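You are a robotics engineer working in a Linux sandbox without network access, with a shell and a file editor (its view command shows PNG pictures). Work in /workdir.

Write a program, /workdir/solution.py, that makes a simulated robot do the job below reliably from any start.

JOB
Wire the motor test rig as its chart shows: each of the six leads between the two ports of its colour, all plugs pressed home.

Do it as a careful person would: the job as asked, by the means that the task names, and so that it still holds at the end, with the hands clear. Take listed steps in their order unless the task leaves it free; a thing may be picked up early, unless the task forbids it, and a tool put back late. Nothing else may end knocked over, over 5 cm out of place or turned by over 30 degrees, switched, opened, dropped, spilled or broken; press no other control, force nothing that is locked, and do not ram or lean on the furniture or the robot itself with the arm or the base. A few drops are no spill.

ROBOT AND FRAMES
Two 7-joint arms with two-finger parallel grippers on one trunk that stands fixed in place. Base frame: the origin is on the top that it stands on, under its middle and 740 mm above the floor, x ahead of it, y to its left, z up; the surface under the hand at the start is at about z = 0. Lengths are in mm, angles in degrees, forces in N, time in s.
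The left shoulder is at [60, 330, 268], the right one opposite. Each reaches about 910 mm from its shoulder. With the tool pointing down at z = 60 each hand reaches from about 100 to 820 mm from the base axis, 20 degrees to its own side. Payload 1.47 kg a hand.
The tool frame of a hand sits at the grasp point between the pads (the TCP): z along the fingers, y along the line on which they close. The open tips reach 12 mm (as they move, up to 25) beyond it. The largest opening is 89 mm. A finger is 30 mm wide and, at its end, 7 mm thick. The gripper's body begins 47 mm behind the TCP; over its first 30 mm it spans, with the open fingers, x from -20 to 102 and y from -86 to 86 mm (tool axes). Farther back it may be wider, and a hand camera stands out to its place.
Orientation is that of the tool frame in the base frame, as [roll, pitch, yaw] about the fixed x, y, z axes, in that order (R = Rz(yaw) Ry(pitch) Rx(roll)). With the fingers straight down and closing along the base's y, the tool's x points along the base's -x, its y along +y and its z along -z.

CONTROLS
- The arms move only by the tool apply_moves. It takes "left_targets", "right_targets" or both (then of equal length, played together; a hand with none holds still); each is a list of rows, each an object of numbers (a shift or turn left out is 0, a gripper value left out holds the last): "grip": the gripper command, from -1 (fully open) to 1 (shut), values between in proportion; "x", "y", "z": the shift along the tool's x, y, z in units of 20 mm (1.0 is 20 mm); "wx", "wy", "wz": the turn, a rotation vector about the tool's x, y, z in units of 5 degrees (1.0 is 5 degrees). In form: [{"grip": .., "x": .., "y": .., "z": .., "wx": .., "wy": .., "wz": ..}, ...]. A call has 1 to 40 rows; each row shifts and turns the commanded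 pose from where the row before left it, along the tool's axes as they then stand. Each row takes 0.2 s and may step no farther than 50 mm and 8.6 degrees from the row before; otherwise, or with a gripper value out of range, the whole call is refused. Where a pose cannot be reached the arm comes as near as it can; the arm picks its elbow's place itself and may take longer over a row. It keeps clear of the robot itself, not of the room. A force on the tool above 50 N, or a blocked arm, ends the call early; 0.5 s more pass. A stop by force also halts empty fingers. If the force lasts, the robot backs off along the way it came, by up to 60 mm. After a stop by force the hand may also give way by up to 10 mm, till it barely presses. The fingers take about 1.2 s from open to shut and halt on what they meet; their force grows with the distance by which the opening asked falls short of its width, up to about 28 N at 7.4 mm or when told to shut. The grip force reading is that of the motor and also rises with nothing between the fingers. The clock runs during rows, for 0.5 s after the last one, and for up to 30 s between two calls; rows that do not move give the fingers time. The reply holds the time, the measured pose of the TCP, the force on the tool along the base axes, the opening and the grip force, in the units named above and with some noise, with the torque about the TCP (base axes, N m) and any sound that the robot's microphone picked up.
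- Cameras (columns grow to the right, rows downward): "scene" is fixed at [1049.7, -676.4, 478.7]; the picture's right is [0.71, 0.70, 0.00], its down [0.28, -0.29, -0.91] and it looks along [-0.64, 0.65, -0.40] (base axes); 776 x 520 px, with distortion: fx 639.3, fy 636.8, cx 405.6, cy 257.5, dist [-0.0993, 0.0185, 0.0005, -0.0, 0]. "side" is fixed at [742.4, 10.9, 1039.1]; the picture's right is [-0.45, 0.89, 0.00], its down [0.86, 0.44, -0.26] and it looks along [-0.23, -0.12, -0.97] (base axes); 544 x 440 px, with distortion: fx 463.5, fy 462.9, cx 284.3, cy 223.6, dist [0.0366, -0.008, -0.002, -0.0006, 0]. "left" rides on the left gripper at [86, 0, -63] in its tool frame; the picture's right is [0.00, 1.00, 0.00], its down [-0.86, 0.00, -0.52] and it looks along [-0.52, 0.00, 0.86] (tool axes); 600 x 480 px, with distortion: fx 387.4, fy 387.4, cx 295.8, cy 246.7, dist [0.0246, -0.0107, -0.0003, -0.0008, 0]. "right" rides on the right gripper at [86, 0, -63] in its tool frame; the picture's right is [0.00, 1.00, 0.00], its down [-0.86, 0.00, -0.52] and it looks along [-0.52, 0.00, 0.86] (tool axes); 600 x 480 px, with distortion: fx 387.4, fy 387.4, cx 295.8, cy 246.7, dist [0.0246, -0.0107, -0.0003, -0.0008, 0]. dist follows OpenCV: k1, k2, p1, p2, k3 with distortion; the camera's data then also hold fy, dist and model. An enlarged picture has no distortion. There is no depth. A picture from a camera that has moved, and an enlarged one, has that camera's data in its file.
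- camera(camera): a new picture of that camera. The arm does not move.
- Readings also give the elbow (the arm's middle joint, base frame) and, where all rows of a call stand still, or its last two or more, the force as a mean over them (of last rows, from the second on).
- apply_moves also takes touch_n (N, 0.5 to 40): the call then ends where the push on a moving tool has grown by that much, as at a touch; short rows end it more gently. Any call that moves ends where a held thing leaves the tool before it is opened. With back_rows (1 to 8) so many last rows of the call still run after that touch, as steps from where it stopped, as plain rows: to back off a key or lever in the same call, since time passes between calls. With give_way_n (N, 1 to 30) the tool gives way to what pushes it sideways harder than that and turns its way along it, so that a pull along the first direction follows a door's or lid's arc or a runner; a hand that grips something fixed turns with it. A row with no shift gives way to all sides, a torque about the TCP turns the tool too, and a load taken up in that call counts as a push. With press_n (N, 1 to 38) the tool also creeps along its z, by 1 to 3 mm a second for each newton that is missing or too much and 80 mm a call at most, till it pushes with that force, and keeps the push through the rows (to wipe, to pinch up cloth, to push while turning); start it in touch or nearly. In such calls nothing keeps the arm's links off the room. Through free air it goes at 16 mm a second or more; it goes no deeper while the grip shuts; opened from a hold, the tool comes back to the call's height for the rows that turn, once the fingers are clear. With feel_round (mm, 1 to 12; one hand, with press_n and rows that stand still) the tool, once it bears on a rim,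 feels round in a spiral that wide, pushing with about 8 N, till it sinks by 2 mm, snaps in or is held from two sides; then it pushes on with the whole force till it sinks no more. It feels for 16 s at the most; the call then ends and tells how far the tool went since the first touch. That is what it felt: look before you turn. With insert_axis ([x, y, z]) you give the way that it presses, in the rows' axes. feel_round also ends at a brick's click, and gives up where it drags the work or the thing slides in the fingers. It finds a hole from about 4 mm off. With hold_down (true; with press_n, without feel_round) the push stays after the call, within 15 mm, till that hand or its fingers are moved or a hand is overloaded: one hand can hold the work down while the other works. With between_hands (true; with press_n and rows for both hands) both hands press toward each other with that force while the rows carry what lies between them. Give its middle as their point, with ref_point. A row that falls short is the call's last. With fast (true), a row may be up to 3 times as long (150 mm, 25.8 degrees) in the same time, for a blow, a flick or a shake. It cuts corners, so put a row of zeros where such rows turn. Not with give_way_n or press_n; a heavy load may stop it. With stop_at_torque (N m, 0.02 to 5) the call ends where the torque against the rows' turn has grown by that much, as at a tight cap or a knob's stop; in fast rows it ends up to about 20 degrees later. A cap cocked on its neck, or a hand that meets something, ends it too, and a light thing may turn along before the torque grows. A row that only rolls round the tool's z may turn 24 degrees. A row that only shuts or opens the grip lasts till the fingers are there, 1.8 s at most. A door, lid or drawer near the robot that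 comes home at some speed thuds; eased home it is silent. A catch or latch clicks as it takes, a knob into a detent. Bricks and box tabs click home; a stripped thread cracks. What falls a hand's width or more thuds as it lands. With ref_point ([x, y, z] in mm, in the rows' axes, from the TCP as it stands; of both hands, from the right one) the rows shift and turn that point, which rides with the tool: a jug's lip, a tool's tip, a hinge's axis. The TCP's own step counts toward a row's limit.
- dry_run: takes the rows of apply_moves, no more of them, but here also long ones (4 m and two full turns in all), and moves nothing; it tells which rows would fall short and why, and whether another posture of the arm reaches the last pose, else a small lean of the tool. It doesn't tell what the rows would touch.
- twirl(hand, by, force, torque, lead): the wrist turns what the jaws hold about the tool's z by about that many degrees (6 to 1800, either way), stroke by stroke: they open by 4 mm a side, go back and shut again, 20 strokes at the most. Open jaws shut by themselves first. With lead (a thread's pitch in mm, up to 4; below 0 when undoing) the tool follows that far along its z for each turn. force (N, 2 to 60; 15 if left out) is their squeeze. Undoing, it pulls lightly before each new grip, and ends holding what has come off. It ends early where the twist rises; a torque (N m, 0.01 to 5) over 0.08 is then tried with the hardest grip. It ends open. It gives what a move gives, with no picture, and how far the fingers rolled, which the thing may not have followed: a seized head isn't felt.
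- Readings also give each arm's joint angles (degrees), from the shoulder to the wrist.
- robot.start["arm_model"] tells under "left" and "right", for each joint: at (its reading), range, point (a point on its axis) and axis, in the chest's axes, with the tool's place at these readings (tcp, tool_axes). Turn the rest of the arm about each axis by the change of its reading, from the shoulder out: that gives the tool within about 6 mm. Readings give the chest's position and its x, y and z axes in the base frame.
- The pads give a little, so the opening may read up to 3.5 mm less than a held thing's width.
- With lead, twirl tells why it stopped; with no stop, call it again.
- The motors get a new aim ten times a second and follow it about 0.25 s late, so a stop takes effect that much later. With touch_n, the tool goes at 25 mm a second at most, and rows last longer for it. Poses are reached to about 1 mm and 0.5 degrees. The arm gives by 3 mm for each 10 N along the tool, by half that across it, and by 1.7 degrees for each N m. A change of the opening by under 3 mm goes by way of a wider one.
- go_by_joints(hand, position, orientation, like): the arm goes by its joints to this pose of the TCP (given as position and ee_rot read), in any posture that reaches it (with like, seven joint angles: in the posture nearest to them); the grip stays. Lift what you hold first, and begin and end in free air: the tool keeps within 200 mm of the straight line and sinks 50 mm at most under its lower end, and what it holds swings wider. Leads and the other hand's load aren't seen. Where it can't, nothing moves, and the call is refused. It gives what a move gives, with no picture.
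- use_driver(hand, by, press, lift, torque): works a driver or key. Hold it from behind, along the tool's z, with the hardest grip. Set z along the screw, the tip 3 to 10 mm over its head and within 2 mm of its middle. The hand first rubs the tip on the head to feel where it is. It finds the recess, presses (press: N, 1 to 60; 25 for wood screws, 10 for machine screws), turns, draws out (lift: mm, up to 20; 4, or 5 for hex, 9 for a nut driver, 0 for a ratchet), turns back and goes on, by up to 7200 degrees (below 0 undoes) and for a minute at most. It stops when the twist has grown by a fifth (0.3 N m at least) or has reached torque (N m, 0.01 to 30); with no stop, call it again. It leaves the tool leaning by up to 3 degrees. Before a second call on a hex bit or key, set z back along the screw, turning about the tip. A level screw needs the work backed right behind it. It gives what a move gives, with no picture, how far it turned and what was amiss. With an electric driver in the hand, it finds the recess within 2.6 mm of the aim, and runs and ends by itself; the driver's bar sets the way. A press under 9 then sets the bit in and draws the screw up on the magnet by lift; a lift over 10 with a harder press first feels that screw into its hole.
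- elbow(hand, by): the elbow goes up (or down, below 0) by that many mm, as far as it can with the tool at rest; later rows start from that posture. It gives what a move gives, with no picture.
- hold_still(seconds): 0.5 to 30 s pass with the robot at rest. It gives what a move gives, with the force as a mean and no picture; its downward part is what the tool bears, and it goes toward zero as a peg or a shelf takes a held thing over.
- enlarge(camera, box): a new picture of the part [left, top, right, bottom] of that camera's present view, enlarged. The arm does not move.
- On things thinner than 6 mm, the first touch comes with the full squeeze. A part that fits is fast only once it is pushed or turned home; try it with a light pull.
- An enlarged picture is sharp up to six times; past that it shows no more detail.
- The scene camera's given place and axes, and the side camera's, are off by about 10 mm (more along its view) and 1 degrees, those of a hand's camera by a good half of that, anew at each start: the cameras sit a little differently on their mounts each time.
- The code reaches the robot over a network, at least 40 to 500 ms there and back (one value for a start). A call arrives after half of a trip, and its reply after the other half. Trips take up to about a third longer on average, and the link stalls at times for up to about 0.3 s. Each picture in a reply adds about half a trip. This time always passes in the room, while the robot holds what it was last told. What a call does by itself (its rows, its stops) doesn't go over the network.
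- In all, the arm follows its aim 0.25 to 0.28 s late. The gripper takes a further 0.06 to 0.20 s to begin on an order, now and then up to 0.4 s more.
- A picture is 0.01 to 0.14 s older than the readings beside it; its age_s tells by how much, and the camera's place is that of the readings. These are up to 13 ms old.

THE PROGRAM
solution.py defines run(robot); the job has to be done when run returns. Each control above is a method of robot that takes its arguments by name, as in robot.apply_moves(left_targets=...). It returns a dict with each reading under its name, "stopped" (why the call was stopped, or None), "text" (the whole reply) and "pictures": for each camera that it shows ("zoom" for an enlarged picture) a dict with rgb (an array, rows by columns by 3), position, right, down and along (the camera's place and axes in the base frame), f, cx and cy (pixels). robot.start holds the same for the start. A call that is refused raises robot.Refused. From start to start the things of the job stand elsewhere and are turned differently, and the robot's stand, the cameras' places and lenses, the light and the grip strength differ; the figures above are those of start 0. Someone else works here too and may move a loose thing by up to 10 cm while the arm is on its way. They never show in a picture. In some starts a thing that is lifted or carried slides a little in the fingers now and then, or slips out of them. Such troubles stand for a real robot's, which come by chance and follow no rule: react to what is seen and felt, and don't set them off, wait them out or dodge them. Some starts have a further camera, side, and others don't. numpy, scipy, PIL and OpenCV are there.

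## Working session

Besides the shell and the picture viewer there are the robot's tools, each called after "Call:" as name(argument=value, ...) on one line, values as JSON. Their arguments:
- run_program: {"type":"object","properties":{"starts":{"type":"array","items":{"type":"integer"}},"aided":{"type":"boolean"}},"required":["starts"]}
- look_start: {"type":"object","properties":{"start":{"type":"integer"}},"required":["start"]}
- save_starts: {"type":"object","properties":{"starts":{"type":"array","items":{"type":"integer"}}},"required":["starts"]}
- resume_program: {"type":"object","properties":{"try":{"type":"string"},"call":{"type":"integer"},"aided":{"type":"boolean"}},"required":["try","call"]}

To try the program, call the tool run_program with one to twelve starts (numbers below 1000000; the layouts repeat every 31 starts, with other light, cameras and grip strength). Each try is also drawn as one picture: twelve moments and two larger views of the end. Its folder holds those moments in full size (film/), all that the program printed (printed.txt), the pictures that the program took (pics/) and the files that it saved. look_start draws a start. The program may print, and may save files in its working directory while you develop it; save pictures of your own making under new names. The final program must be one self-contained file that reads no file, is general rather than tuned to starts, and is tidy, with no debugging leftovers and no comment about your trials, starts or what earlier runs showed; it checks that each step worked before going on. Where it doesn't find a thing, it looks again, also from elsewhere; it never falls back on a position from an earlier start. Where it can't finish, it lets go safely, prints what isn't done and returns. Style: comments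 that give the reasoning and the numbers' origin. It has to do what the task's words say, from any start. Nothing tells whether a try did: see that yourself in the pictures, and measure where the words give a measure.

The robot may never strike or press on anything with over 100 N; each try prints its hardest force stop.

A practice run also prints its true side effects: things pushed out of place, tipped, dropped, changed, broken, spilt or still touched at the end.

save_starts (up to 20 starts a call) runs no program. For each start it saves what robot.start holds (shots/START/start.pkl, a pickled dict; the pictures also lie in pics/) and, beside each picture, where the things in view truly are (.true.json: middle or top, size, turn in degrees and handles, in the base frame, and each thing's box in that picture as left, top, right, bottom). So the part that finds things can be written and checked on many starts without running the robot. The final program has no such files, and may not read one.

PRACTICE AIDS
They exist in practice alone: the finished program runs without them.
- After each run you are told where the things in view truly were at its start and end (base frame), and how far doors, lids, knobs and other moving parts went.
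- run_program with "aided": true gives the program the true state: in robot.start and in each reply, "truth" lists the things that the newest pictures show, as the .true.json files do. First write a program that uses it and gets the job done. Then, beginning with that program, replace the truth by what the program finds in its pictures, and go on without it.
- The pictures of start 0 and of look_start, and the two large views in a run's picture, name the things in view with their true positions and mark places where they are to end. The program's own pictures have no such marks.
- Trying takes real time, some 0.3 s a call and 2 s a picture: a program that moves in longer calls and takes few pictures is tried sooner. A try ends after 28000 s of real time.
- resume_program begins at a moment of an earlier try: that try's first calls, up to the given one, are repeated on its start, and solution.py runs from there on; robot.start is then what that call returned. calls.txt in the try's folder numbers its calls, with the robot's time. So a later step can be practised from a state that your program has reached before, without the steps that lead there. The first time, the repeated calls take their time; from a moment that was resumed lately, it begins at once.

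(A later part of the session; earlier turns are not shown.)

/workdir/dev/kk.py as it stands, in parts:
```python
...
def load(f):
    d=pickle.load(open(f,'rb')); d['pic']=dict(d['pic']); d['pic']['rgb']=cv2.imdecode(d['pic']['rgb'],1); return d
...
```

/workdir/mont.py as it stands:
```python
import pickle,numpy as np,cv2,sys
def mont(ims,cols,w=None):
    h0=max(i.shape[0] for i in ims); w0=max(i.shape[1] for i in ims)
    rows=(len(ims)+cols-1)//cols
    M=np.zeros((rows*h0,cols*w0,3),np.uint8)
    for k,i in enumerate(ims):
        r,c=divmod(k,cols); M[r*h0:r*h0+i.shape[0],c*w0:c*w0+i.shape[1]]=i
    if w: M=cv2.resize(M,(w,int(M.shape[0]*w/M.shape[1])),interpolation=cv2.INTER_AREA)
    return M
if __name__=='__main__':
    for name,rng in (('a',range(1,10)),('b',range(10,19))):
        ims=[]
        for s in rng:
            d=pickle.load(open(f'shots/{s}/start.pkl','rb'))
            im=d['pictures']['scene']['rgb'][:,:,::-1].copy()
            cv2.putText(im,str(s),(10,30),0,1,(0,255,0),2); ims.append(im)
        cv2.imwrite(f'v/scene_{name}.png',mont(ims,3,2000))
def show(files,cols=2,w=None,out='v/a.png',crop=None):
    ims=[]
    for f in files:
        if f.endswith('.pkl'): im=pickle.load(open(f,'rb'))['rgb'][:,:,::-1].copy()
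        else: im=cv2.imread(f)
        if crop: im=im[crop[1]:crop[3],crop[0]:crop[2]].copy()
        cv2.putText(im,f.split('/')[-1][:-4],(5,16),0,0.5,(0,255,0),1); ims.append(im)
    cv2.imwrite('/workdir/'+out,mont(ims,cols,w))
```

```bash
cd /workdir; cat src/70_job.py; cat dev/hook.py dev/trace.py dev/first_white.py dev/env.py
```

```text
# ------------------------------------------------------------------ the job

# The rig's board in the rig's frame, from the same pictures as the sockets.
BOARD_LOW, BOARD_HIGH, BOARD_TOP = np.array([-38, -256]), np.array([97, 188]), 8
# Behind this line (rig x) the chart may lean over a plug.
CHART_LINE = -55
# So many setbacks on one lead, and it is given up.
MAX_SETBACKS = 12

# A plug held for plugging, in the tool's frame: upright when the hand leans by
# LEAN, with its face 3.5 mm lower than the lowest corner of the fingers.
GRIP_PIN = np.array([math.sin(math.radians(LEAN)), 0, math.cos(math.radians(LEAN))])
GRIP_FACE = np.array([8, 0, FINGER_TIP]) + GRIP_PIN * ((FINGER_HALF - 8) * GRIP_PIN[0] + 3.5)

# How a hand holds a plug: for plugging (then plug is its pose in the tool's
# frame), or as it was picked up, with the pin to the camera (way 1) or from it (-1).
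Hold = namedtuple("Hold", "plug way", defaults=[None, 1])
Find = namedtuple("Find", "hand plug view")


def carrying(face, axes):
    """The tool's pose that has a plug's face at that point, in the plugging grip."""
    return face - axes @ GRIP_FACE, axes


class Job:
    """The steps of wiring a lead; each checks its result and raises Setback if it is amiss."""

    def __init__(self, hands, rig):
        self.hands = hands
        self.rig = rig
        self.held = dict.fromkeys(HANDS)
        self.home = set()
        self.misses = []
        self.setbacks = 0

    def at(self, x, y, z):
        return rig_to_base(self.rig, [x, y, z])

    def on_rig(self, point):
        return (point - self.at(0, 0, 0)) @ turn(UP * self.rig[2])

    def socket(self, colour, hand):
        return self.at(*SOCKETS[colour][hand])

    def seated(self, colour):
        return [hand for hand in HANDS if (colour, hand) in self.home]

    def holders(self):
        """The hands that still hold their plug; a body is at least 10 mm thick."""
        for hand in HANDS:
            if self.held[hand] and self.hands.width(hand) < 8.5:
                self.held[hand] = None
        return [hand for hand in HANDS if self.held[hand]]

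    def close_on(self, hand, shape):
        """Shut the fingers; True if what they met is as thick as the plug's body."""
        return shape.thickness - 1.5 < self.hands.grip(hand, 0) < shape.width + 2

    def let_go(self, hand, opening):
        self.held[hand] = None
        self.hands.grip(hand, opening)

    # ---- finding a lead and picking it up

    def lookout(self, hand, x=0, y=None, azimuth=0):
        """A pose that looks down on the bench, 16 degrees off the vertical to avoid glare."""
        y = -25 + 300 * SIDE[hand] if y is None else y
        return self.hands.viewpoint(hand, self.at(x, y, 6), 350, attitude(azimuth, -15))

    def spot(self, hand, colour, x, y, half, heights):
        """The colour's plugs round a place on the bench, each confirmed by an enlarged picture."""
        centre = self.at(x, y, 6)
        guesses, bench = scan_bench(self.hands.look(hand, centre, half), centre, (half, 1.1 * half), colour, heights)
        finds = []
        for guess in guesses:
            if guess.score < max(0.25, 0.75 * guesses[0].score):
                break
            if any(np.linalg.norm(body_middle(guess) - body_middle(f.plug)) < 20 for f in finds):
                continue
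            view = self.hands.look(hand, body_middle(guess), 32)
            plug = fit_lying([view], SHAPES[colour], guess)
            if plug.score > (0.6 if self.setbacks < 2 else 0.5) and colour_share(view, plug, bench, colour) > 0.5:
                finds.append(Find(hand, plug, view))
        return finds

    def search(self, colour):
        """Yields what is found, view by view: beside the rig, further back, on it and further out."""
        # After a setback the cameras look from another side.
        azimuth = (0, 25, -25)[self.setbacks % 3]
        self.hands.go({hand: self.lookout(hand, azimuth=azimuth) for hand in HANDS}, dict.fromkeys(HANDS, 89))
        for x, half in ((30, 140), (-160, 120)):
            for hand in HANDS:
                yield self.spot(hand, colour, x, -25 + 300 * SIDE[hand], half, [6])
        for y in (-170, 110, -25, -500, 450):
            hand = "left" if y > 0 else "right"
            self.hands.go({hand: self.lookout(hand, 0, y, azimuth), OTHER[hand]: self.lookout(OTHER[hand])})
            yield self.spot(hand, colour, 10, y, 140, [6, 16, 42, 60])

    def off_board(self, middle, way, opening):
        """The shortest shift that takes fingers round a plug on the bench clear of the board."""
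        reach = np.array([FINGER_HALF * way, (opening / 2 + 7.5) * np.cross(UP, way)])
        corners = self.on_rig(middle + np.array([[1, 1], [1, -1], [-1, 1], [-1, -1]]) @ reach)[:, :2]
        room = np.r_[BOARD_HIGH - corners.min(axis=0), corners.max(axis=0) - BOARD_LOW] + 1.5
        if room.min() <= 0 or middle[2] > BOARD_TOP + 3:
            return np.zeros(3)
        return room.min() * heading(self.rig[2] + 90 * np.argmin(room))

    def misses_at(self, plug):
        return sum(np.linalg.norm(body_middle(plug) - miss) < 25 for miss in self.misses)

    def pick(self, colour):
        def trouble(find):
            return self.misses_at(find.plug) + 1.5 * (self.on_rig(body_middle(find.plug))[0] < CHART_LINE)

        finds = []
        for more in self.search(colour):
            finds += more
            if any(trouble(find) < 1.5 for find in finds):
                break
        if not finds:
            raise Setback("the lead was not found")
        self.lift(colour, min(finds, key=lambda find: trouble(find) - find.plug.face[0] / 1000))

    def lift(self, colour, find):
        """Take a lying plug from above and raise it till the lead hangs."""
        hands, shape, (hand, plug, view) = self.hands, SHAPES[colour], find
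        # A plug that was missed before is gripped further back or forward: something lies beside it.
        back = (-1, 9, -8)[self.misses_at(plug) % 3]
        self.misses.append(body_middle(plug))
        way = 1 if abs(bearing(plug.axes[:, 2])) < 105 else -1
        opening = shape.width + 7
        axes = attitude(bearing(way * plug.axes[:, 2]))
        middle = body_middle(plug)
        hands.go({hand: (np.r_[middle[:2], 290 if self.on_rig(middle)[0] < CHART_LINE else 200], axes),
                  OTHER[hand]: self.lookout(OTHER[hand])}, {hand: opening})
        above = {hand: (middle + UP * 80, axes)}
        if self.on_rig(middle)[0] >= CHART_LINE:
            hands.go(above)
        elif hands.move(above, touch_n=2):
            raise Setback("the way down to the plug is barred")
        plug = fit_lying([view, hands.look(hand, middle, 32)], shape, plug)
        if plug.score < 0.42:
            self.misses.pop()
            raise Setback("the plug is no longer where it was seen")
        pin = heading(bearing(plug.axes[:, 2]))
        axes, middle = attitude(bearing(way * pin)), body_middle(plug) - back * pin
        hands.go({hand: (middle + UP * 65, axes)})
        hands.settle(hand, middle + UP * 65, 0.8)
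        self.land(hand, middle[2] - 10)
        slide = self.off_board(middle, pin, opening)
        if slide.any() and hands.pose(hand)[0][2] - FINGER_TIP > BOARD_TOP - 2:
            # One finger stands on the board: it pushes the plug out and steps down beside it.
            hands.shift(hand, slide * (1 + 1 / np.linalg.norm(slide)), step=4)
            self.land(hand, middle[2] - 10)
        if not self.close_on(hand, shape):
            hands.grip(hand, opening)
            raise Setback("the fingers did not close on the plug")
        self.held[hand] = Hold(way=way)
        self.misses.pop()
        # Rising back along the cable peels the lead off the bench instead of dragging it.
        top = hands.aim[hand][0] - 60 * pin
        top[0], top[2] = max(top[0], min(middle[0], self.rig[0])), 300
        hands.shift(hand, UP * 15)
        hands.go({hand: (top, axes)}, step=30)

    def land(self, hand, height):
        """Lower the finger tips towards that height till they touch, then ease off."""
        position, axes = self.hands.aim[hand]
        if self.hands.move({hand: (np.r_[position[:2], height + FINGER_TIP], axes)}, step=5, touch_n=3):
            self.hands.shift(hand, UP * 0.8)

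    # ---- taking the hanging plug

    def sight_hanging(self, colour, taker, expected, azimuth):
        """The hanging plug's pose, from two views 35 degrees apart."""
        hands, shape = self.hands, SHAPES[colour]
        views, candidates = [], []
        for angle, back, reach in ((azimuth + 35 * SIDE[taker], 75, 55), (azimuth, 60, 30)):
            hands.go({taker: carrying(expected + back * heading(angle), attitude(angle, LEAN))}, {taker: 89})
            views.append(hands.look(taker, expected + UP * 8, reach + 15))
            candidates.append(scan_air(views[-1], expected, reach, shape))
            expected = candidates[-1][0].face
        plug = fit_hanging(views, shape, candidates)
        if not plug or plug.score < 0.45:
            raise Setback("the hanging plug was not seen")
        return plug

    def hand_over(self, colour, holder):
        """Let the lead hang beside the rig and take its free plug in the plugging grip."""
        hands, shape, taker, hold = self.hands, SHAPES[colour], OTHER[holder], self.held[holder]
        # The cable is stiff: from a level plug it bends down to hang 88 mm out and 200 mm
        # below the hand, from an upright one it arches over to some 72 mm out and 155 mm below.
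        side, out, drop, azimuth = (SIDE[taker], 72, 155, 55) if hold.plug else (SIDE[holder], 88, 200, 68)
        azimuth *= SIDE[taker]
        away = SIDE[holder] * (110 if shape is FLAT and not hold.plug else 70)
        # 160 mm keeps the taking hand's camera over the leads that already stand.
        expected = self.at(-5, -32 + 263 * side, 160 + 8 * (self.setbacks % 3))
        first = azimuth + 35 * SIDE[taker]
        hands.go({holder: (expected + out * heading(away) + drop * UP, attitude(wrap(away + 90 * (hold.way - 1)))),
                  taker: carrying(expected + 130 * heading(first) + UP * 60, attitude(first, LEAN))},
                 {taker: 89}, step=30)
        hands.wait(1 + min(self.setbacks, 2))
        plug = self.sight_hanging(colour, taker, expected + [20 * bool(hold.plug), 0, 0], azimuth)
        for _ in range(2 if shape is FLAT else 0):
            # A flat plug has to be met square, best by its narrow sides; the holder turns it so.
            twist = wrap(bearing(plug.axes[:, 0]) + 90 - azimuth, 180)
            twist = wrap(twist, 90) if abs(twist) > 65 else twist
            if abs(twist) < 10:
                break
            (position, axes), spin = hands.aim[holder], turn(-UP * twist)
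            hands.go({holder: (plug.face + spin @ (position - plug.face), spin @ axes)}, step=12)
            hands.wait(2)
            plug = self.sight_hanging(colour, taker, plug.face, azimuth)
        twist = wrap(bearing(plug.axes[:, 0]) - azimuth, 90) if shape is FLAT else 0
        axes = turn_onto(-UP, plug.axes[:, 2]) @ attitude(azimuth + twist, LEAN)
        hands.go({taker: carrying(plug.face + 45 * heading(azimuth + twist), axes)}, {taker: 36})
        hands.wait(0.6)
        hands.go({taker: carrying(plug.face, axes)}, step=20)
        hands.settle(taker, carrying(plug.face, axes)[0], 0.8)
        if not self.close_on(taker, shape):
            hands.grip(taker, 36)
            hands.shift(taker, 60 * heading(azimuth))
            raise Setback("the hanging plug was missed")
        self.hold_upright(taker, shape)

    def hold_upright(self, hand, shape):
        """Note the plugging grip; the opening tells whether a flat plug is held by its faces."""
        across = np.array([0.0, 1.0, 0.0])
        if shape is FLAT and self.hands.width(hand) < (FLAT.width + FLAT.thickness) / 2:
            across = np.cross(across, GRIP_PIN)
        self.held[hand] = Hold(Plug(GRIP_FACE, np.stack([across, np.cross(GRIP_PIN, across), GRIP_PIN], axis=1)))

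    def drop_end(self, hand):
        """Let one end go, so that it hangs from the other hand and can be taken anew."""
        self.let_go(hand, 30)
        self.hands.shift(hand, UP * 35 + 30 * heading(bearing(self.hands.aim[hand][0] - self.hands.aim[OTHER[hand]][0])))

    # ---- plugging

    def held_plug(self, hand):
        (position, axes), plug = self.hands.pose(hand), self.held[hand].plug
        return Plug(position + axes @ plug.face, axes @ plug.axes)

    def measure(self, colour, hand):
        """The held plug's pose as both cameras see it, as it may have slid or turned in the fingers."""
        shape, (position, axes), guess = SHAPES[colour], self.hands.pose(hand), self.held_plug(hand)
        views = [self.hands.look(camera, guess.face, 24) for camera in HANDS]
        for slides, pitches in (([0], [0, 12, -12]), ([-6, 0, 6], [-28, -10, 10, 28])):
            guesses = []
            for slide in slides:
                for pitch in pitches:
                    turned = turn(axes[:, 1] * pitch) @ guess.axes
                    guesses.append(Plug(body_middle(guess) + (10 + slide) * turned[:, 2], turned))
            plug = best_fit(views, shape, guesses, (3, 0.7, 3), (2, 6, 2), axes)
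            if plug.score > 0.45:
                break
        if plug.score < 0.3:
            raise Setback("the plug in the hand was not seen")
        self.held[hand] = Hold(Plug(axes.T @ (plug.face - position), axes.T @ plug.axes))
        return plug

    def plugging_attitude(self, colour, hand, across):
        """across is the plug's width in the tool's frame; a flat socket's slot runs along the rig's y.

        At 62 degrees the fingers fit between the plugs of a row and the hand leans away from the cable.
        """
        if SHAPES[colour] is BANANA:
            return attitude(62 * SIDE[hand], LEAN)
        return attitude(self.rig[2] + (0 if abs(across[1]) > 0.7 else 90 * SIDE[hand]), LEAN)

    def plug_in(self, colour, hand):
        """Bring the held plug over its socket, with the other hand's camera beside it, and press it home."""
        hands, shape, other, socket = self.hands, SHAPES[colour], OTHER[hand], self.socket(colour, hand)
        axes = self.plugging_attitude(colour, hand, self.held[hand].plug.axes[:, 0])
        hover = socket + UP * (shape.pin + 18)
        watching = attitude(45 * SIDE[other], LEAN)
        if self.held[other]:
            beside = socket + [12, 110 * SIDE[other], 60]
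            over = np.array([25, 0, 100])
            hands.go({hand: carrying(hover + over, axes), other: carrying(beside + over, watching)}, step=30)
        else:
            beside = socket + [35, 135 * SIDE[other], 105]
        hands.go({hand: carrying(hover, axes), other: carrying(beside, watching)}, step=30)
        plug = self.measure(colour, hand)
        square = turn_onto(plug.axes[:, 2], -UP)
        if np.linalg.norm(turn_of(square)) > 14 or np.linalg.norm(self.held[hand].plug.face - GRIP_FACE) > 9:
            self.drop_end(hand)
            raise Setback("the plug has slid too far in the fingers")
        if shape is FLAT:
            square = turn(UP * wrap(self.rig[2] + 90 - bearing(square @ plug.axes[:, 0]), 180)) @ square
        axes = square @ hands.pose(hand)[1]
        ready = socket + UP * (shape.pin + 3) - axes @ self.held[hand].plug.face
        hands.go({hand: (ready, axes)}, step=15)
        hands.settle(hand, ready, 0.5)
        self.press_home(colour, hand)
        self.leave(colour, hand)

    def press_home(self, colour, hand):
        """Press till the plug snaps in.  It takes about 10 N, and slides in the fingers at 20."""
        hands, shape, socket = self.hands, SHAPES[colour], self.socket(colour, hand)
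        for _ in range(3):
            down = [float(v) for v in hands.aim[hand][1].T @ -UP]
            hands.send({hand: [{}] * 10}, press_n=15, feel_round=3, insert_axis=down)
            hands.aim[hand] = hands.pose(hand)
            if "snap" in hands.sounds[-1] and self.held_plug(hand).face[2] - socket[2] < 3:
                return
            if hand not in self.holders():
                break
            plug = self.measure(colour, hand)
            tip = plug.face + shape.pin * plug.axes[:, 2] - socket
            if np.linalg.norm(tip[:2]) > 3 or tip[2] > -0.35 * shape.pin:
                break
            # It stands in its socket but binds, or the fingers have landed: a new grip frees both.
            hands.grip(hand, hands.width(hand) + 5.5)
            self.grip_standing(colour, hand, max(plug.face[2] - socket[2], 0))
        raise Setback("the plug did not snap home")

    def grip_standing(self, colour, hand, height):
        """Close the open fingers on a plug that stands in its socket, that high above home."""
        hands, shape = self.hands, SHAPES[colour]
        across = self.held[hand].plug.axes[:, 0] if self.held[hand] else np.array([0, 1, 0])
        goal = carrying(self.socket(colour, hand) + UP * height, self.plugging_attitude(colour, hand, across))
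        self.held[hand] = None
        if hands.move({hand: goal}, step=5, touch_n=6):
            raise Setback("the way to the standing plug is barred")
        hands.settle(hand, goal[0], 0.6)
        if not self.close_on(hand, shape):
            hands.grip(hand, shape.width + 6)
            raise Setback("the standing plug was missed")
        self.hold_upright(hand, shape)

    def leave(self, colour, hand):
        """Let go of a seated plug, opening only as far as its neighbours allow, and back away."""
        self.home.add((colour, hand))
        self.let_go(hand, self.hands.width(hand) + 5.5)
        self.hands.shift(hand, -45 * self.hands.aim[hand][1][:, 2])
        self.hands.shift(hand, np.array([0, 40 * SIDE[hand], 90]))

    def reach_standing(self, colour, hand, height):
        axes = self.plugging_attitude(colour, hand, np.array([0, 1, 0]))
        position = carrying(self.socket(colour, hand) + UP * height - 45 * axes[:, 2], axes)[0]
        self.hands.go({hand: (position + [0, 40 * SIDE[hand], 100], axes), OTHER[hand]: self.lookout(OTHER[hand])},
                      {hand: SHAPES[colour].width + 8})
        self.hands.go({hand: (position, axes)})
        self.grip_standing(colour, hand, height)

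    def unplug(self, colour, hand):
        """With the free end lost, the seated one is the sure handle: pull it and let the lead hang again."""
        self.reach_standing(colour, hand, 0)
        self.hands.shift(hand, UP * 25, step=4)
        if hand not in self.holders():
            raise Setback("the seated plug did not come out")
        self.home.discard((colour, hand))
        self.hands.shift(hand, UP * 240, step=25)

    # ---- the order of the steps

    def next_step(self, colour):
        holders, seated = self.holders(), self.seated(colour)
        if not holders:
            self.unplug(colour, seated[0]) if seated else self.pick(colour)
        elif seated:
            self.plug_in(colour, holders[0])
        elif len(holders) == 1:
            self.hand_over(colour, holders[0])
        elif all(self.held[hand].plug for hand in HANDS):
            # The controller's end goes first, while there is most room round it.
            self.plug_in(colour, min(HANDS, key=lambda hand: abs(SOCKETS[colour][hand][1] + 34)))
        else:
            self.drop_end(next(hand for hand in HANDS if not self.held[hand].plug))

    def back_off(self, colour):
        """After a setback: up and clear, but never so far that the lead goes taut."""
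        hands = self.hands
        hands.wait(1)
        holders = self.holders()
        tethered = len(holders) == 2 or self.seated(colour)
        for hand in sorted(HANDS, key=lambda h: h in holders):
            position, axes = hands.aim[hand] = hands.pose(hand)
            if hand not in holders and hands.width(hand) < 16:
                hands.grip(hand, 18)
            height = 220 if hand not in holders else 100 if tethered else 330
            if position[2] < height:
                hands.move({hand: (np.r_[position[:2], height], axes)}, step=25)

    def put_down(self, colour):
        """Give up a lead: lower what is held till it has next to no way to fall, and let go."""
        if len(self.holders()) == 2:
            self.let_go("left", 30)
        for hand in self.holders():
            if not self.seated(colour):
                self.hands.move({OTHER[hand]: self.lookout(OTHER[hand])})
                self.hands.move({hand: (self.at(-30, -25 + 290 * SIDE[hand], 330), attitude(0))}, step=30)
                self.hands.move({hand: (self.at(60, -25 + 290 * SIDE[hand], 55), attitude(0))}, touch_n=3)
            self.let_go(hand, 30)
        self.back_off(colour)

    def wire(self, colour):
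        self.setbacks, self.misses = 0, []
        while len(self.seated(colour)) < 2:
            try:
                self.next_step(colour)
            except (Setback, self.hands.robot.Refused) as reason:
                print(f"{colour} lead: {reason}")
                self.setbacks += 1
                self.back_off(colour)
                if self.setbacks >= MAX_SETBACKS:
                    return self.put_down(colour)


def run(robot):
    hands = Hands(robot)
    job = Job(hands, survey(hands))
    for colour in SOCKETS:
        job.wire(colour)
    hands.move({hand: job.lookout(hand) for hand in HANDS})
    print("seated:", len(job.home))


import pickle as _pk
class Spy:
    def __init__(s,robot): s.r=robot; s.start=robot.start; s.Refused=robot.Refused; s.truth=robot.start.get('truth'); s.n=0; s.t=0
    def __getattr__(s,name):
        f=getattr(s.r,name)
        def g(**k):
            r=f(**k); s.n+=1
            if 'truth' in r: s.truth=r['truth']
            s.t=r.get('time',s.t)
            if r.get('stopped') or r.get('heard'): print('   #',s.n,s.t,name,r.get('heard'),(r.get('stopped') or '')[:110])
            return r
        return g
def _keep(H,view,hand,tag):
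    v=copy.copy(view); d=dict(v.__dict__); d['rgb']=cv2.imencode('.png',v.rgb)[1]
    _pk.dump(dict(view=d,hand=hand,truth=H.robot.truth,pose={h:H.pose(h) for h in HANDS},width={h:H.width(h) for h in HANDS},errors=H.errors,t=H.robot.t),open(f'k{H.robot.n:04d}_{tag}_{hand}.pkl','wb'))
    return view
import sys as _sys
_look,_raw=Hands.look,Hands.raw_look
Hands.look=lambda H,hand,point,half:_keep(H,_look(H,hand,point,half),hand,_sys._getframe(1).f_code.co_name.strip('<>'))
Hands.raw_look=lambda H,hand:_keep(H,_raw(H,hand),hand,'raw')
np.set_printoptions(suppress=True,precision=2,linewidth=200)


def _fmt(x):
    if isinstance(x,Plug): return f'P({x.face.round(1)} pin{x.axes[:,2].round(2)} w{bearing(x.axes[:,0]):.0f} s{x.score:.2f})'
    if isinstance(x,Find): return x.hand+_fmt(x.plug)
    if isinstance(x,list): return '['+', '.join(map(_fmt,x))+']'
    if isinstance(x,Shape): return ''
    return str(x.round(1) if isinstance(x,np.ndarray) else x)
def _wrapm(name,pre=False):
    f=getattr(Job,name)
    def g(J,*a,**k):
        H=J.hands
        if pre: print(f'>> {H.robot.n} {H.robot.t} {name}',*map(_fmt,a),'elb',*[int(H.reading[h+'_elbow'][2]) for h in HANDS],flush=True)
        r=f(J,*a,**k)
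        if not pre:
            x=''
            if name=='measure': p=J.held[a[1]].plug; x=f'inhand {(p.face-GRIP_FACE).round(1)} {(p.axes[:,2]-GRIP_PIN).round(2)}'
            if name=='close_on': x=H.width(a[0])
            if name=='land': x=(H.pose(a[0])[0]-UP*FINGER_TIP).round(1),H.width(a[0])
            print(f'   {H.robot.n} {name}',*map(_fmt,a),'->',_fmt(r),x,flush=True)
        return r
    setattr(Job,name,g)
for _n in ('pick','hand_over','plug_in','unplug','drop_end','put_down','press_home'): _wrapm(_n,True)
for _n in ('spot','sight_hanging','measure','close_on','land'): _wrapm(_n)
_leave=Job.leave
def _lv(J,c,h):
    p=J.held_plug(h); print('   SEATED',c,h,(p.face-J.socket(c,h)).round(1),J.hands.reading.get(f'the {h} tool went since the first touch')); _leave(J,c,h)
Job.leave=_lv
_send=Hands.send; _low={h:999 for h in HANDS}
def _sd(H,*a,**k):
    r=_send(H,*a,**k)
    for h in HANDS: _low[h]=min(_low[h],H.reading[h+'_elbow'][2])
    return r
Hands.send=_sd
_run=run
def run(robot):
    R=Spy(robot); _run(R); R.camera(camera='scene'); print('lowest elbows',_low,'time',R.t)
_survey=survey
def survey(H):
    rig=_survey(H); print('RIG',rig,H.errors); _pk.dump((rig,H.errors),open('rig.pkl','wb')); return rig
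_S=dict(SOCKETS)
def run(robot):
    R=Spy(robot); H=Hands(R); J=Job(H,survey(H))
    for c in ('red','white'): J.wire(c)
    H.move({h:J.lookout(h) for h in HANDS}); R.camera(camera='scene'); print('lowest elbows',_low,'time',R.t)
MAX_SETBACKS=3
import sys,glob,pickle,time,os
sys.path.insert(0,'/workdir/dev'); sys.path.insert(0,'/workdir')
for _f in sorted(glob.glob('/workdir/src/[0-4]*.py')): exec(compile(open(_f).read(),_f,'exec'))
from kk import load,showk
from mont import mont
np.set_printoptions(suppress=True,precision=2,linewidth=200)
def fingers(pose,w):
    p,R=pose
    return [p+np.array([[x,s*y,z] for z in (FINGER_TIP,-30) for x in (-15,15) for y in (w/2,w/2+8)])@R.T for s in (1,-1)]
def kview(d,covers=(),err=None):
    v=View(d['pic'])
    if err is None: v.place,v.axes=d['place'],d['axes']; v.focal=d.get('focal',v.focal)
    else: v=v.corrected(err)
    v.covers=covers; return v
def tplugs(d,col):
    out=[]
    for t in d['truth']:
        if t['name']==col+' plug':
            A=turn(UP*t['yaw'])@turn([t['tilt'],0,0])@np.diag([1.,-1,-1]); out.append(Plug(np.array(t['centre'])+A[:,2]*7.5,A))
    return out
def draw(view,shape,plugs,cols=((0,255,0),(255,0,255),(0,255,255)),label=''):
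    im=view.rgb[:,:,::-1].copy()
    for i,pl in enumerate(plugs):
        pts,_,_=outline(shape,pl,view.place,view.covers)
        for u,v in view.project(pl.face+pts@pl.axes.T): cv2.circle(im,(int(round(u)),int(round(v))),1,cols[min(i,len(cols)-1)],-1)
    cv2.putText(im,label,(5,20),0,0.6,(0,255,0),2)
    return im
def ang(a,b): return math.degrees(math.acos(np.clip(a@b,-1,1)))
def nload(f):
    d=pickle.load(open(f,'rb')); v=View.__new__(View); v.__dict__.update(d['view']); v.rgb=cv2.imdecode(v.rgb,1); d['v']=v; return d
def shown(files,cols=4,w=2000,out='/workdir/v/a.png'):
    ims=[]
    for f in files:
        im=nload(f)['v'].rgb[:,:,::-1].copy(); cv2.putText(im,f.split('/')[-2][4:]+' '+f.split('/')[-1][:-4],(5,20),0,0.6,(0,255,0),2); ims.append(im)
    cv2.imwrite(out,mont(ims,cols,w))
```

```bash
cd /workdir; ls runs | tail -20; cat runs/010_start15/printed.txt | cut -c1-260; ls runs/010_start15 | head -30; cat dev/skel.py
```

```text
003_start0
004_start0
005_start0
006_start0
007_start0
008_start13
008_start2
009_start11
009_start15
009_start16
009_start18
009_start20
009_start23
009_start24
009_start25
009_start29
009_start4
009_start8
009_start9
010_start15
RIG [397.56 -21.5    0.41] {'left': array([ 3.24,  0.65, -1.68,  0.34, -0.2 ,  0.85,  0.31]), 'right': array([-0.13, -5.82, -3.29,  0.61,  0.03, -0.01,  0.31])}
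>> 14 23.6 pick red elb 536 545
   20 spot left red 30 275 140 [6] -> [] 
   22 spot right red 30 -325 140 [6] -> [rightP([ 443.2 -299.8    6.4] pin[ 1.    0.05 -0.03] w93 s0.89)] 
   # 28 45.9 apply_moves None stopped in row 15 (right hand): the force on the tool changed by as much as was asked; the commanded pose now 
   29 land right -5.621433881943527 -> None (array([ 432.9, -300.5,    1.2]), 18.3)
   30 close_on right  -> True 12.0
>> 32 53.1 hand_over red right elb 545 552
   38 sight_hanging red left [ 394.7 -316.5  160. ] 68 -> P([ 386.6 -316.6  154.6] pin[-0.02  0.08 -1.  ] w19 s0.91) 
   43 close_on left  -> True 12.1
>> 43 74.1 drop_end right elb 423 563
>> 45 76.7 hand_over red left elb 423 562
red lead: a pose was out of reach
>> 48 81.7 hand_over red left elb 381 564
red lead: a pose was out of reach
>> 51 85.7 hand_over red left elb 378 561
red lead: a pose was out of reach
>> 54 89.9 put_down red elb 383 562
>> 60 120.3 pick white elb 566 543
   66 spot left white 30 275 140 [6] -> [] 
   68 spot right white 30 -325 140 [6] -> [rightP([ 431.2 -359.7   -3.1] pin[ 0.99 -0.03 -0.11] w88 s0.88)] 
   # 73 136.9 apply_moves None stopped in row 14 (right hand): the force on the tool changed by as much as was asked; the commanded pose now 
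   74 land right -6.974810207688114 -> None (array([ 423.2, -359. ,    1. ]), 21.4)
   75 close_on right  -> True 13.8
>> 77 144.0 hand_over white right elb 544 551
   83 sight_hanging white left [ 394.7 -316.5  160. ] 68 -> P([ 379.7 -337.6  143. ] pin[ 0.01  0.   -1.  ] w161 s0.73) 
   89 close_on left  -> True 13.9
>> 89 166.6 drop_end right elb 437 543
>> 91 169.2 hand_over white left elb 437 547
white lead: a pose was out of reach
>> 94 174.3 hand_over white left elb 375 565
white lead: a pose was out of reach
>> 97 178.1 hand_over white left elb 382 564
white lead: a pose was out of reach
>> 100 182.1 put_down white elb 382 561
lowest elbows {'left': 375.3, 'right': 540.8} time 214.2
calls.txt
film
film.png
k0001_raw_left.pkl
k0002_raw_right.pkl
k0007_raw_left.pkl
k0008_raw_right.pkl
k0010_raw_left.pkl
k0011_raw_right.pkl
k0013_raw_left.pkl
k0014_raw_right.pkl
k0016_spot_left.pkl
k0017_spot_left.pkl
k0018_spot_left.pkl
k0019_spot_left.pkl
k0020_spot_left.pkl
k0021_spot_right.pkl
k0022_spot_right.pkl
k0025_lift_right.pkl
k0036_sight_hanging_left.pkl
k0038_sight_hanging_left.pkl
k0062_spot_left.pkl
k0063_spot_left.pkl
k0064_spot_left.pkl
k0065_spot_left.pkl
k0066_spot_left.pkl
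k0067_spot_right.pkl
k0068_spot_right.pkl
k0071_lift_right.pkl
k0081_sight_hanging_left.pkl

import pickle
def grip_face(x0=8.0,proud=4.0):
    d=np.array([math.sin(math.radians(LEAN)),0,math.cos(math.radians(LEAN))])
    return np.array([x0,0,FINGER_TIP])+d*((15-x0)*d[0]+proud)
class Spy:
    def __init__(s,robot): s.r=robot; s.start=robot.start; s.Refused=robot.Refused; s.truth=robot.start.get('truth'); s.n=0; s.last=robot.start
    def __getattr__(s,name):
        f=getattr(s.r,name)
        def g(**k):
            r=f(**k); s.n+=1
            if 'truth' in r: s.truth=r['truth']
            if 'time' in r: s.last=r
            if r.get('stopped') or r.get('heard'): print('   #',s.n,r.get('time'),name,r.get('heard'),(r.get('stopped') or '')[:150])
            return r
        return g
def keep(H,name,view,**k):
    pic=dict(view.picture); pic['rgb']=cv2.imencode('.png',pic['rgb'])[1]
    pickle.dump(dict(pic=pic,place=view.place,axes=view.axes,truth=H.robot.truth,pose={h:H.pose(h) for h in HANDS},**k),open(f'k{H.robot.n:03d}_{name}.pkl','wb'))
def tplugs(H,col):
    out=[]
    for t in H.robot.truth:
        if t['name']==col+' plug':
            A=turn(UP*t['yaw'])@turn([t['tilt'],0,0])@np.diag([1.,-1,-1]); out.append((np.array(t['centre']),A,t))
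    return out
def survey(H):
    sight=[]
    v=H.first['left'][0]; pts,sc=match_rig(v,(460,0),(130,150),np.arange(-12,13,2)); rig=rig_from_sockets(pts)
    sight.append(('left',v,sight_sockets(v,pts)))
    mid=rig_to_base(rig,SOCKET_POINTS.mean(0))
    H.go({h:(np.array([mid[0]-10,mid[1]+170*SIDE[h],320]),attitude(180)) for h in HANDS},{h:36 for h in HANDS})
    H.go({h:(np.array([mid[0]-10,mid[1]+170*SIDE[h],300]),attitude(10*SIDE[h])) for h in HANDS})
    for off,dist,az,lean in ((105,250,10,0),(45,230,55,28),(50,240,100,5)):
        H.go({h:H.viewpoint(h,mid+[0,off*SIDE[h],0],dist,attitude(az*SIDE[h],lean)) for h in HANDS})
        for h in HANDS:
            v=H.raw_look(h); pts,sc=match_rig(v,mid,(25,25),[rig[3]-2,rig[3],rig[3]+2]); seen=sight_sockets(v,pts); print(h,round(sc,1),len(seen)); keep(H,'cal'+h,v)
            if len(seen)>=4: sight.append((h,v,seen))
    rig,H.mount,err=solve_rig(sight,rig); print('rig',rig.round(2),{h:m.round(2) for h,m in H.mount.items()},err)
    return rig
def take(H,col,taker,az,guess):
    holder=OTHER[taker]; R=attitude(az,LEAN); g=grip_face(); pin=6.5 if col=='white' else 12
    R2=attitude(az+35*SIDE[taker],LEAN)
    H.go({taker:(guess-R2@g+heading(az+35*SIDE[taker])*70,R2)},{taker:36})
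    H.wait(1)
    v=H.look(taker); keep(H,f'hang0{col}',v,hand=taker)
    c,A,t=min(tplugs(H,col),key=lambda p:p[0][2]); print('hang',col,t['centre'],t['yaw'],t['tilt'],t['size'],'vs guess',(c-guess).round(0))
    keep(H,f'hang1{col}',H.look_closely(taker,c,35),hand=taker)
    if col=='white':
        az=az+wrap(t['yaw']-az,90); print('az',az)
    R=attitude(az,LEAN); face=c+A[:,2]*(t['size'][2]/2-pin)
    H.go({taker:(face-R@g+heading(az)*45,R)})
    keep(H,f'hang2{col}',H.look_closely(taker,c,35),hand=taker)
    c,A,t=min(tplugs(H,col),key=lambda p:p[0][2]); face=c+A[:,2]*(t['size'][2]/2-pin)
    H.go({taker:(face-R@g,R)},step=20); H.settle(taker,face-R@g,0.8)
    keep(H,f'hang3{col}',H.look_closely(taker,c,35),hand=taker)
    print('took',H.grip(taker,0))
def inhand(H,col,h):
    p,R=H.pose(h); c,A,t=min(tplugs(H,col),key=lambda q:np.linalg.norm(q[0]-p))
    return R.T@(c+A[:,2]*t['size'][2]/2-p),R.T@A
def wire(H,rig,col):
    P='left' if col in('blue','yellow','orange') else 'right'; Q=OTHER[P]; s=SIDE[P]; g=grip_face()
    rest={h:(rig_to_base(rig,[30,SIDE[h]*200-20,260]),attitude(60*SIDE[h],10)) for h in HANDS}
    H.go({Q:rest[Q],P:H.viewpoint(P,rig_to_base(rig,[-40,280 if s>0 else -330,0]),340,attitude(0,-15))},{P:89})
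    keep(H,'table'+col,H.look(P),hand=P)
    pl=tplugs(H,col)
    if not pl:
        keep(H,'table'+col,H.look_closely(P,rig_to_base(rig,[20,-330,0]),100),hand=P); pl=tplugs(H,col)
    c,A,t=max(pl,key=lambda p:p[0][0]); az=bearing(A[:,2]); c=c-A[:,2]*1
    R=attitude(az)
    H.go({P:(np.r_[c[:2],75],R)},{P:24})
    keep(H,'close'+col,H.look(P),hand=P)
    H.go({P:(np.r_[c[:2],36],R)})
    H.move({P:(np.r_[c[:2],22],R)},touch_n=3,step=6); print('down',H.pose(P)[0],'w',H.grip(P,0))
    H.go({P:(np.r_[c[:2]-A[:2,2]*60,290],R)},step=30)
    spot=rig_to_base(rig,[-5,230 if s>0 else -295,160])
    hz=s*70
    H.go({P:(spot+heading(hz)*88+UP*200,attitude(hz))},step=30)
    take(H,col,Q,-s*65,spot)
    H.grip(P,30); H.shift(P,UP*35+heading(hz)*30)
    hz=-s*70
    H.go({Q:(spot+heading(hz)*72+UP*155,attitude(hz)),P:(spot+heading(s*90)*130+UP*120,attitude(s*90,LEAN))},step=30)
    take(H,col,P,s*55,spot)
    mid=rig_to_base(rig,np.mean(list(SOCKETS[col].values()),axis=0))
    face={h:np.array([mid[0]+20,mid[1]+50*SIDE[h],175]) for h in HANDS}
    H.go({h:(face[h]-attitude(45*SIDE[h],LEAN)@g,attitude(45*SIDE[h],LEAN)) for h in HANDS},step=30)
    held={}
    for h in HANDS:
        for cam in HANDS: keep(H,f'held{col}_{h}_{cam}',H.look_closely(cam,face[h],22),hand=h,cam=cam)
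        held[h]=inhand(H,col,h); print('held',h,held[h][0].round(1),held[h][1][:,2].round(3),held[h][1][:,0].round(2))
    RR={}; port={h:rig_to_base(rig,SOCKETS[col][h]) for h in HANDS}
    for h in HANDS:
        R=attitude(62*SIDE[h],LEAN)
        if col=='white':
            w=bearing(R@held[h][1][:,0]); R=turn(UP*(wrap(rig[3]+90-w+17*SIDE[h],180)-17*SIDE[h]))@R; print('usb az',azimuth_of(h,R))
        RR[h]=turn_onto(R@held[h][1][:,2],-UP)@R
    at=lambda h,tip,R=None:(tip-(RR[h] if R is None else R)@held[h][0],RR[h] if R is None else R)
    first='left' if col in('red','black') else 'right'; second=OTHER[first]
    wait=np.array([port[second][0]+10,port[first][1]+SIDE[second]*110,port[second][2]+45]); Rw=attitude(70*SIDE[second],LEAN)
    H.go({first:at(first,port[first]+[25,0,100]),second:at(second,wait+[25,0,70],Rw)},step=30)
    H.go({first:at(first,port[first]+UP*15),second:at(second,wait,Rw)},step=30)
    for h in(first,second):
        if h==second: H.go({h:at(h,port[h]+UP*15)},step=30)
        goal=at(h,port[h]+UP*2); H.go({h:goal}); H.settle(h,goal[0],0.6)
        keep(H,f'hover{col}_{h}',H.look_closely(h,port[h]+UP*8,25),hand=h)
        H.send({h:[{}]*10},press_n=15,feel_round=4,insert_axis=[float(v) for v in RR[h].T@-UP]); H.aim[h]=H.pose(h)
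        p,R=H.pose(h); print('INS',col,h,H.reading['time'],(p+R@held[h][0]-port[h]).round(1),H.reading.get('heard'),H.reading.get(f'the {h} tool went since the first touch'))
        H.grip(h,H.width(h)+5.5)
        H.shift(h,-RR[h][:,2]*45); 
        H.go({h:(H.aim[h][0]+UP*90+[0,SIDE[h]*40,0],H.aim[h][1])})
    keep(H,'done'+col,H.look('left'))
    H.robot.camera(camera='scene')
def run(robot):
    H=Hands(Spy(robot)); rig=survey(H)
    for col in SOCKETS:
        print('=====',col,H.robot.n,H.reading['time'])
        wire(H,rig,col)
    H.go({h:(rig_to_base(rig,[30,SIDE[h]*200-20,260]),attitude(60*SIDE[h],10)) for h in HANDS})
    keep(H,'endL',H.look('left')); keep(H,'endR',H.look('right'))
```

```bash
cd /workdir; python -c "
import pickle,json
d=pickle.load(open('shots/0/start.pkl','rb'))
print(d.keys())
print(json.dumps(d['arm_model'],indent=0,default=str).replace('\n',' ')[:3000])
"; head -c 1500 runs/010_start15/calls.txt
```

```text
dict_keys(['stopped', 'text', 'time', 'left_position', 'left_ee_rot', 'left_force', 'left_ft_torque', 'left_gripper_width', 'left_grip_force', 'left_joint angles', 'left_elbow', 'right_position', 'right_ee_rot', 'right_force', 'right_ft_torque', 'right_gripper_width', 'right_grip_force', 'right_joint angles', 'right_elbow', 'chest position', 'chest axes', 'pictures', 'arm_model'])
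{ "left": { "at": [ 33.37, -11.1, 5.34, 119.13, 1.07, 71.88, -141.72 ], "range": [ [ -175.0, 175.0 ], [ -116.0, 118.0 ], [ -175.0, 175.0 ], [ -3.0, 181.0 ], [ -175.0, 175.0 ], [ -95.0, 178.0 ], [ -175.0, 175.0 ] ], "point": [ [ 60.0, 330.0, 0.0 ], [ 60.0, 330.0, 0.0 ], [ 12.9, 361.0, 287.6 ], [ 53.0, 328.7, 297.6 ], [ 326.6, 111.0, 265.1 ], [ 326.6, 111.0, 265.1 ], [ 386.3, 63.9, 168.1 ] ], "axis": [ [ 0.0, 0.0, -1.0 ], [ 0.5501, 0.8351, 0.0 ], [ 0.1608, -0.1059, -0.9813 ], [ 0.624, 0.7812, 0.0179 ], [ -0.7463, 0.589, 0.3101 ], [ 0.6195, 0.785, 0.0001 ], [ -0.0008, 0.0004, 1.0 ] ], "slides": [ false, false, false, false, false, false, false ], "tcp": [ 386.4, 63.8, 18.3 ], "tool_axes": [ [ -1.0, 0.0, -0.0008 ], [ 0.0, 1.0, -0.0004 ], [ 0.0008, -0.0004, -1.0 ] ] }, "right": { "at": [ 70.67, -49.19, -40.27, 129.9, -29.4, 91.35, -139.04 ], "range": [ [ -175.0, 175.0 ], [ -116.0, 118.0 ], [ -175.0, 175.0 ], [ -3.0, 181.0 ], [ -175.0, 175.0 ], [ -95.0, 178.0 ], [ -175.0, 175.0 ] ], "point": [ [ 60.0, -330.0, 0.0 ], [ 60.0, -330.0, 0.0 ], [ -13.4, -539.3, 191.5 ], [ 27.3, -525.8, 221.9 ], [ 309.6, -331.1, 297.6 ], [ 309.6, -331.1, 297.6 ], [ 367.1, -281.5, 200.6 ] ], "axis": [ [ 0.0, 0.0, 1.0 ], [ -0.9436, 0.331, 0.0 ], [ -0.2505, -0.7142, 0.6536 ], [ -0.5802, 0.6512, 0.4892 ], [ 0.7552, 0.655, 0.0238 ], [ -0.6552, 0.7555, -0.0018 ], [ 0.0014, -0.0011, -1.0 ] ], "slides": [ false, false, false, false, false, false, false ], "tcp": [ 367.3, -281.6, 50.8 ], "tool_axes": [ [ -1.0, 0.0004, -0.0014 ], [ 0.0004, 1.0, -0.0011 ], [ 0.0014, -0.0011, -1.0 ] ] } }
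1 0.2 s camera
2 0.6 s camera
3 2.4 s apply_moves
4 6.5 s go_by_joints
5 10.0 s go_by_joints
6 13.2 s apply_moves
7 13.5 s camera
8 14.2 s camera
9 18.9 s apply_moves
10 19.2 s camera
11 19.8 s camera
12 23.6 s apply_moves
13 23.9 s camera
14 24.6 s camera
15 29.7 s apply_moves
16 30.0 s enlarge
17 31.1 s enlarge
18 31.8 s enlarge
19 32.5 s enlarge
20 33.2 s enlarge
21 33.9 s enlarge
22 35.0 s enlarge
23 37.5 s apply_moves
24 39.1 s apply_moves
25 39.3 s enlarge
26 41.2 s apply_moves
27 42.2 s apply_moves
28 45.9 s apply_moves
29 46.9 s apply_moves
30 48.5 s apply_moves
31 49.5 s apply_moves
32 53.1 s apply_moves
33 59.5 s apply_moves
34 61.3 s hold_still
35 62.7 s apply_moves
36 63.0 s enlarge
37 65.5 s apply_moves
38 65.8 s enlarge
39 68.1 s apply_moves
40 69.5 s hold_still
41 71.1 s apply_moves
42 72.3 s apply_moves
43 74.1 s apply_moves
44 75.5 s apply_moves
45 76.7 s apply_moves
46 78.9 s apply_moves
47 80.6 s hold_still
48 81.7 s apply_moves
49 82.8 s apply_moves
50 84.7 s hold_still
51 85.7 s apply_moves
52 86.7 s apply_moves
53 88.5 s hold_still
54 89.9 s apply_moves
55 95.5 s apply_moves
56 101.7 s apply_moves
57 114.2 s apply_moves
58 115.6 s apply_moves
59 117.4 s hold_still
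60 120.3 s apply_moves
61 122.3 s apply_moves
62 122.6 s enlarge
63 123.7 s enlarge
64 124.4 s enlarge
65 125.1 s enlarge
66 125.8 s enlarge
67 126.4 s enlarge
68 127.5 s enlarge
69 129.6 s apply_moves
70 131.3 s apply_moves
71 131.6 s enlarge
72 133.3 s apply_moves
73 136.9 s apply_moves
74 13
```

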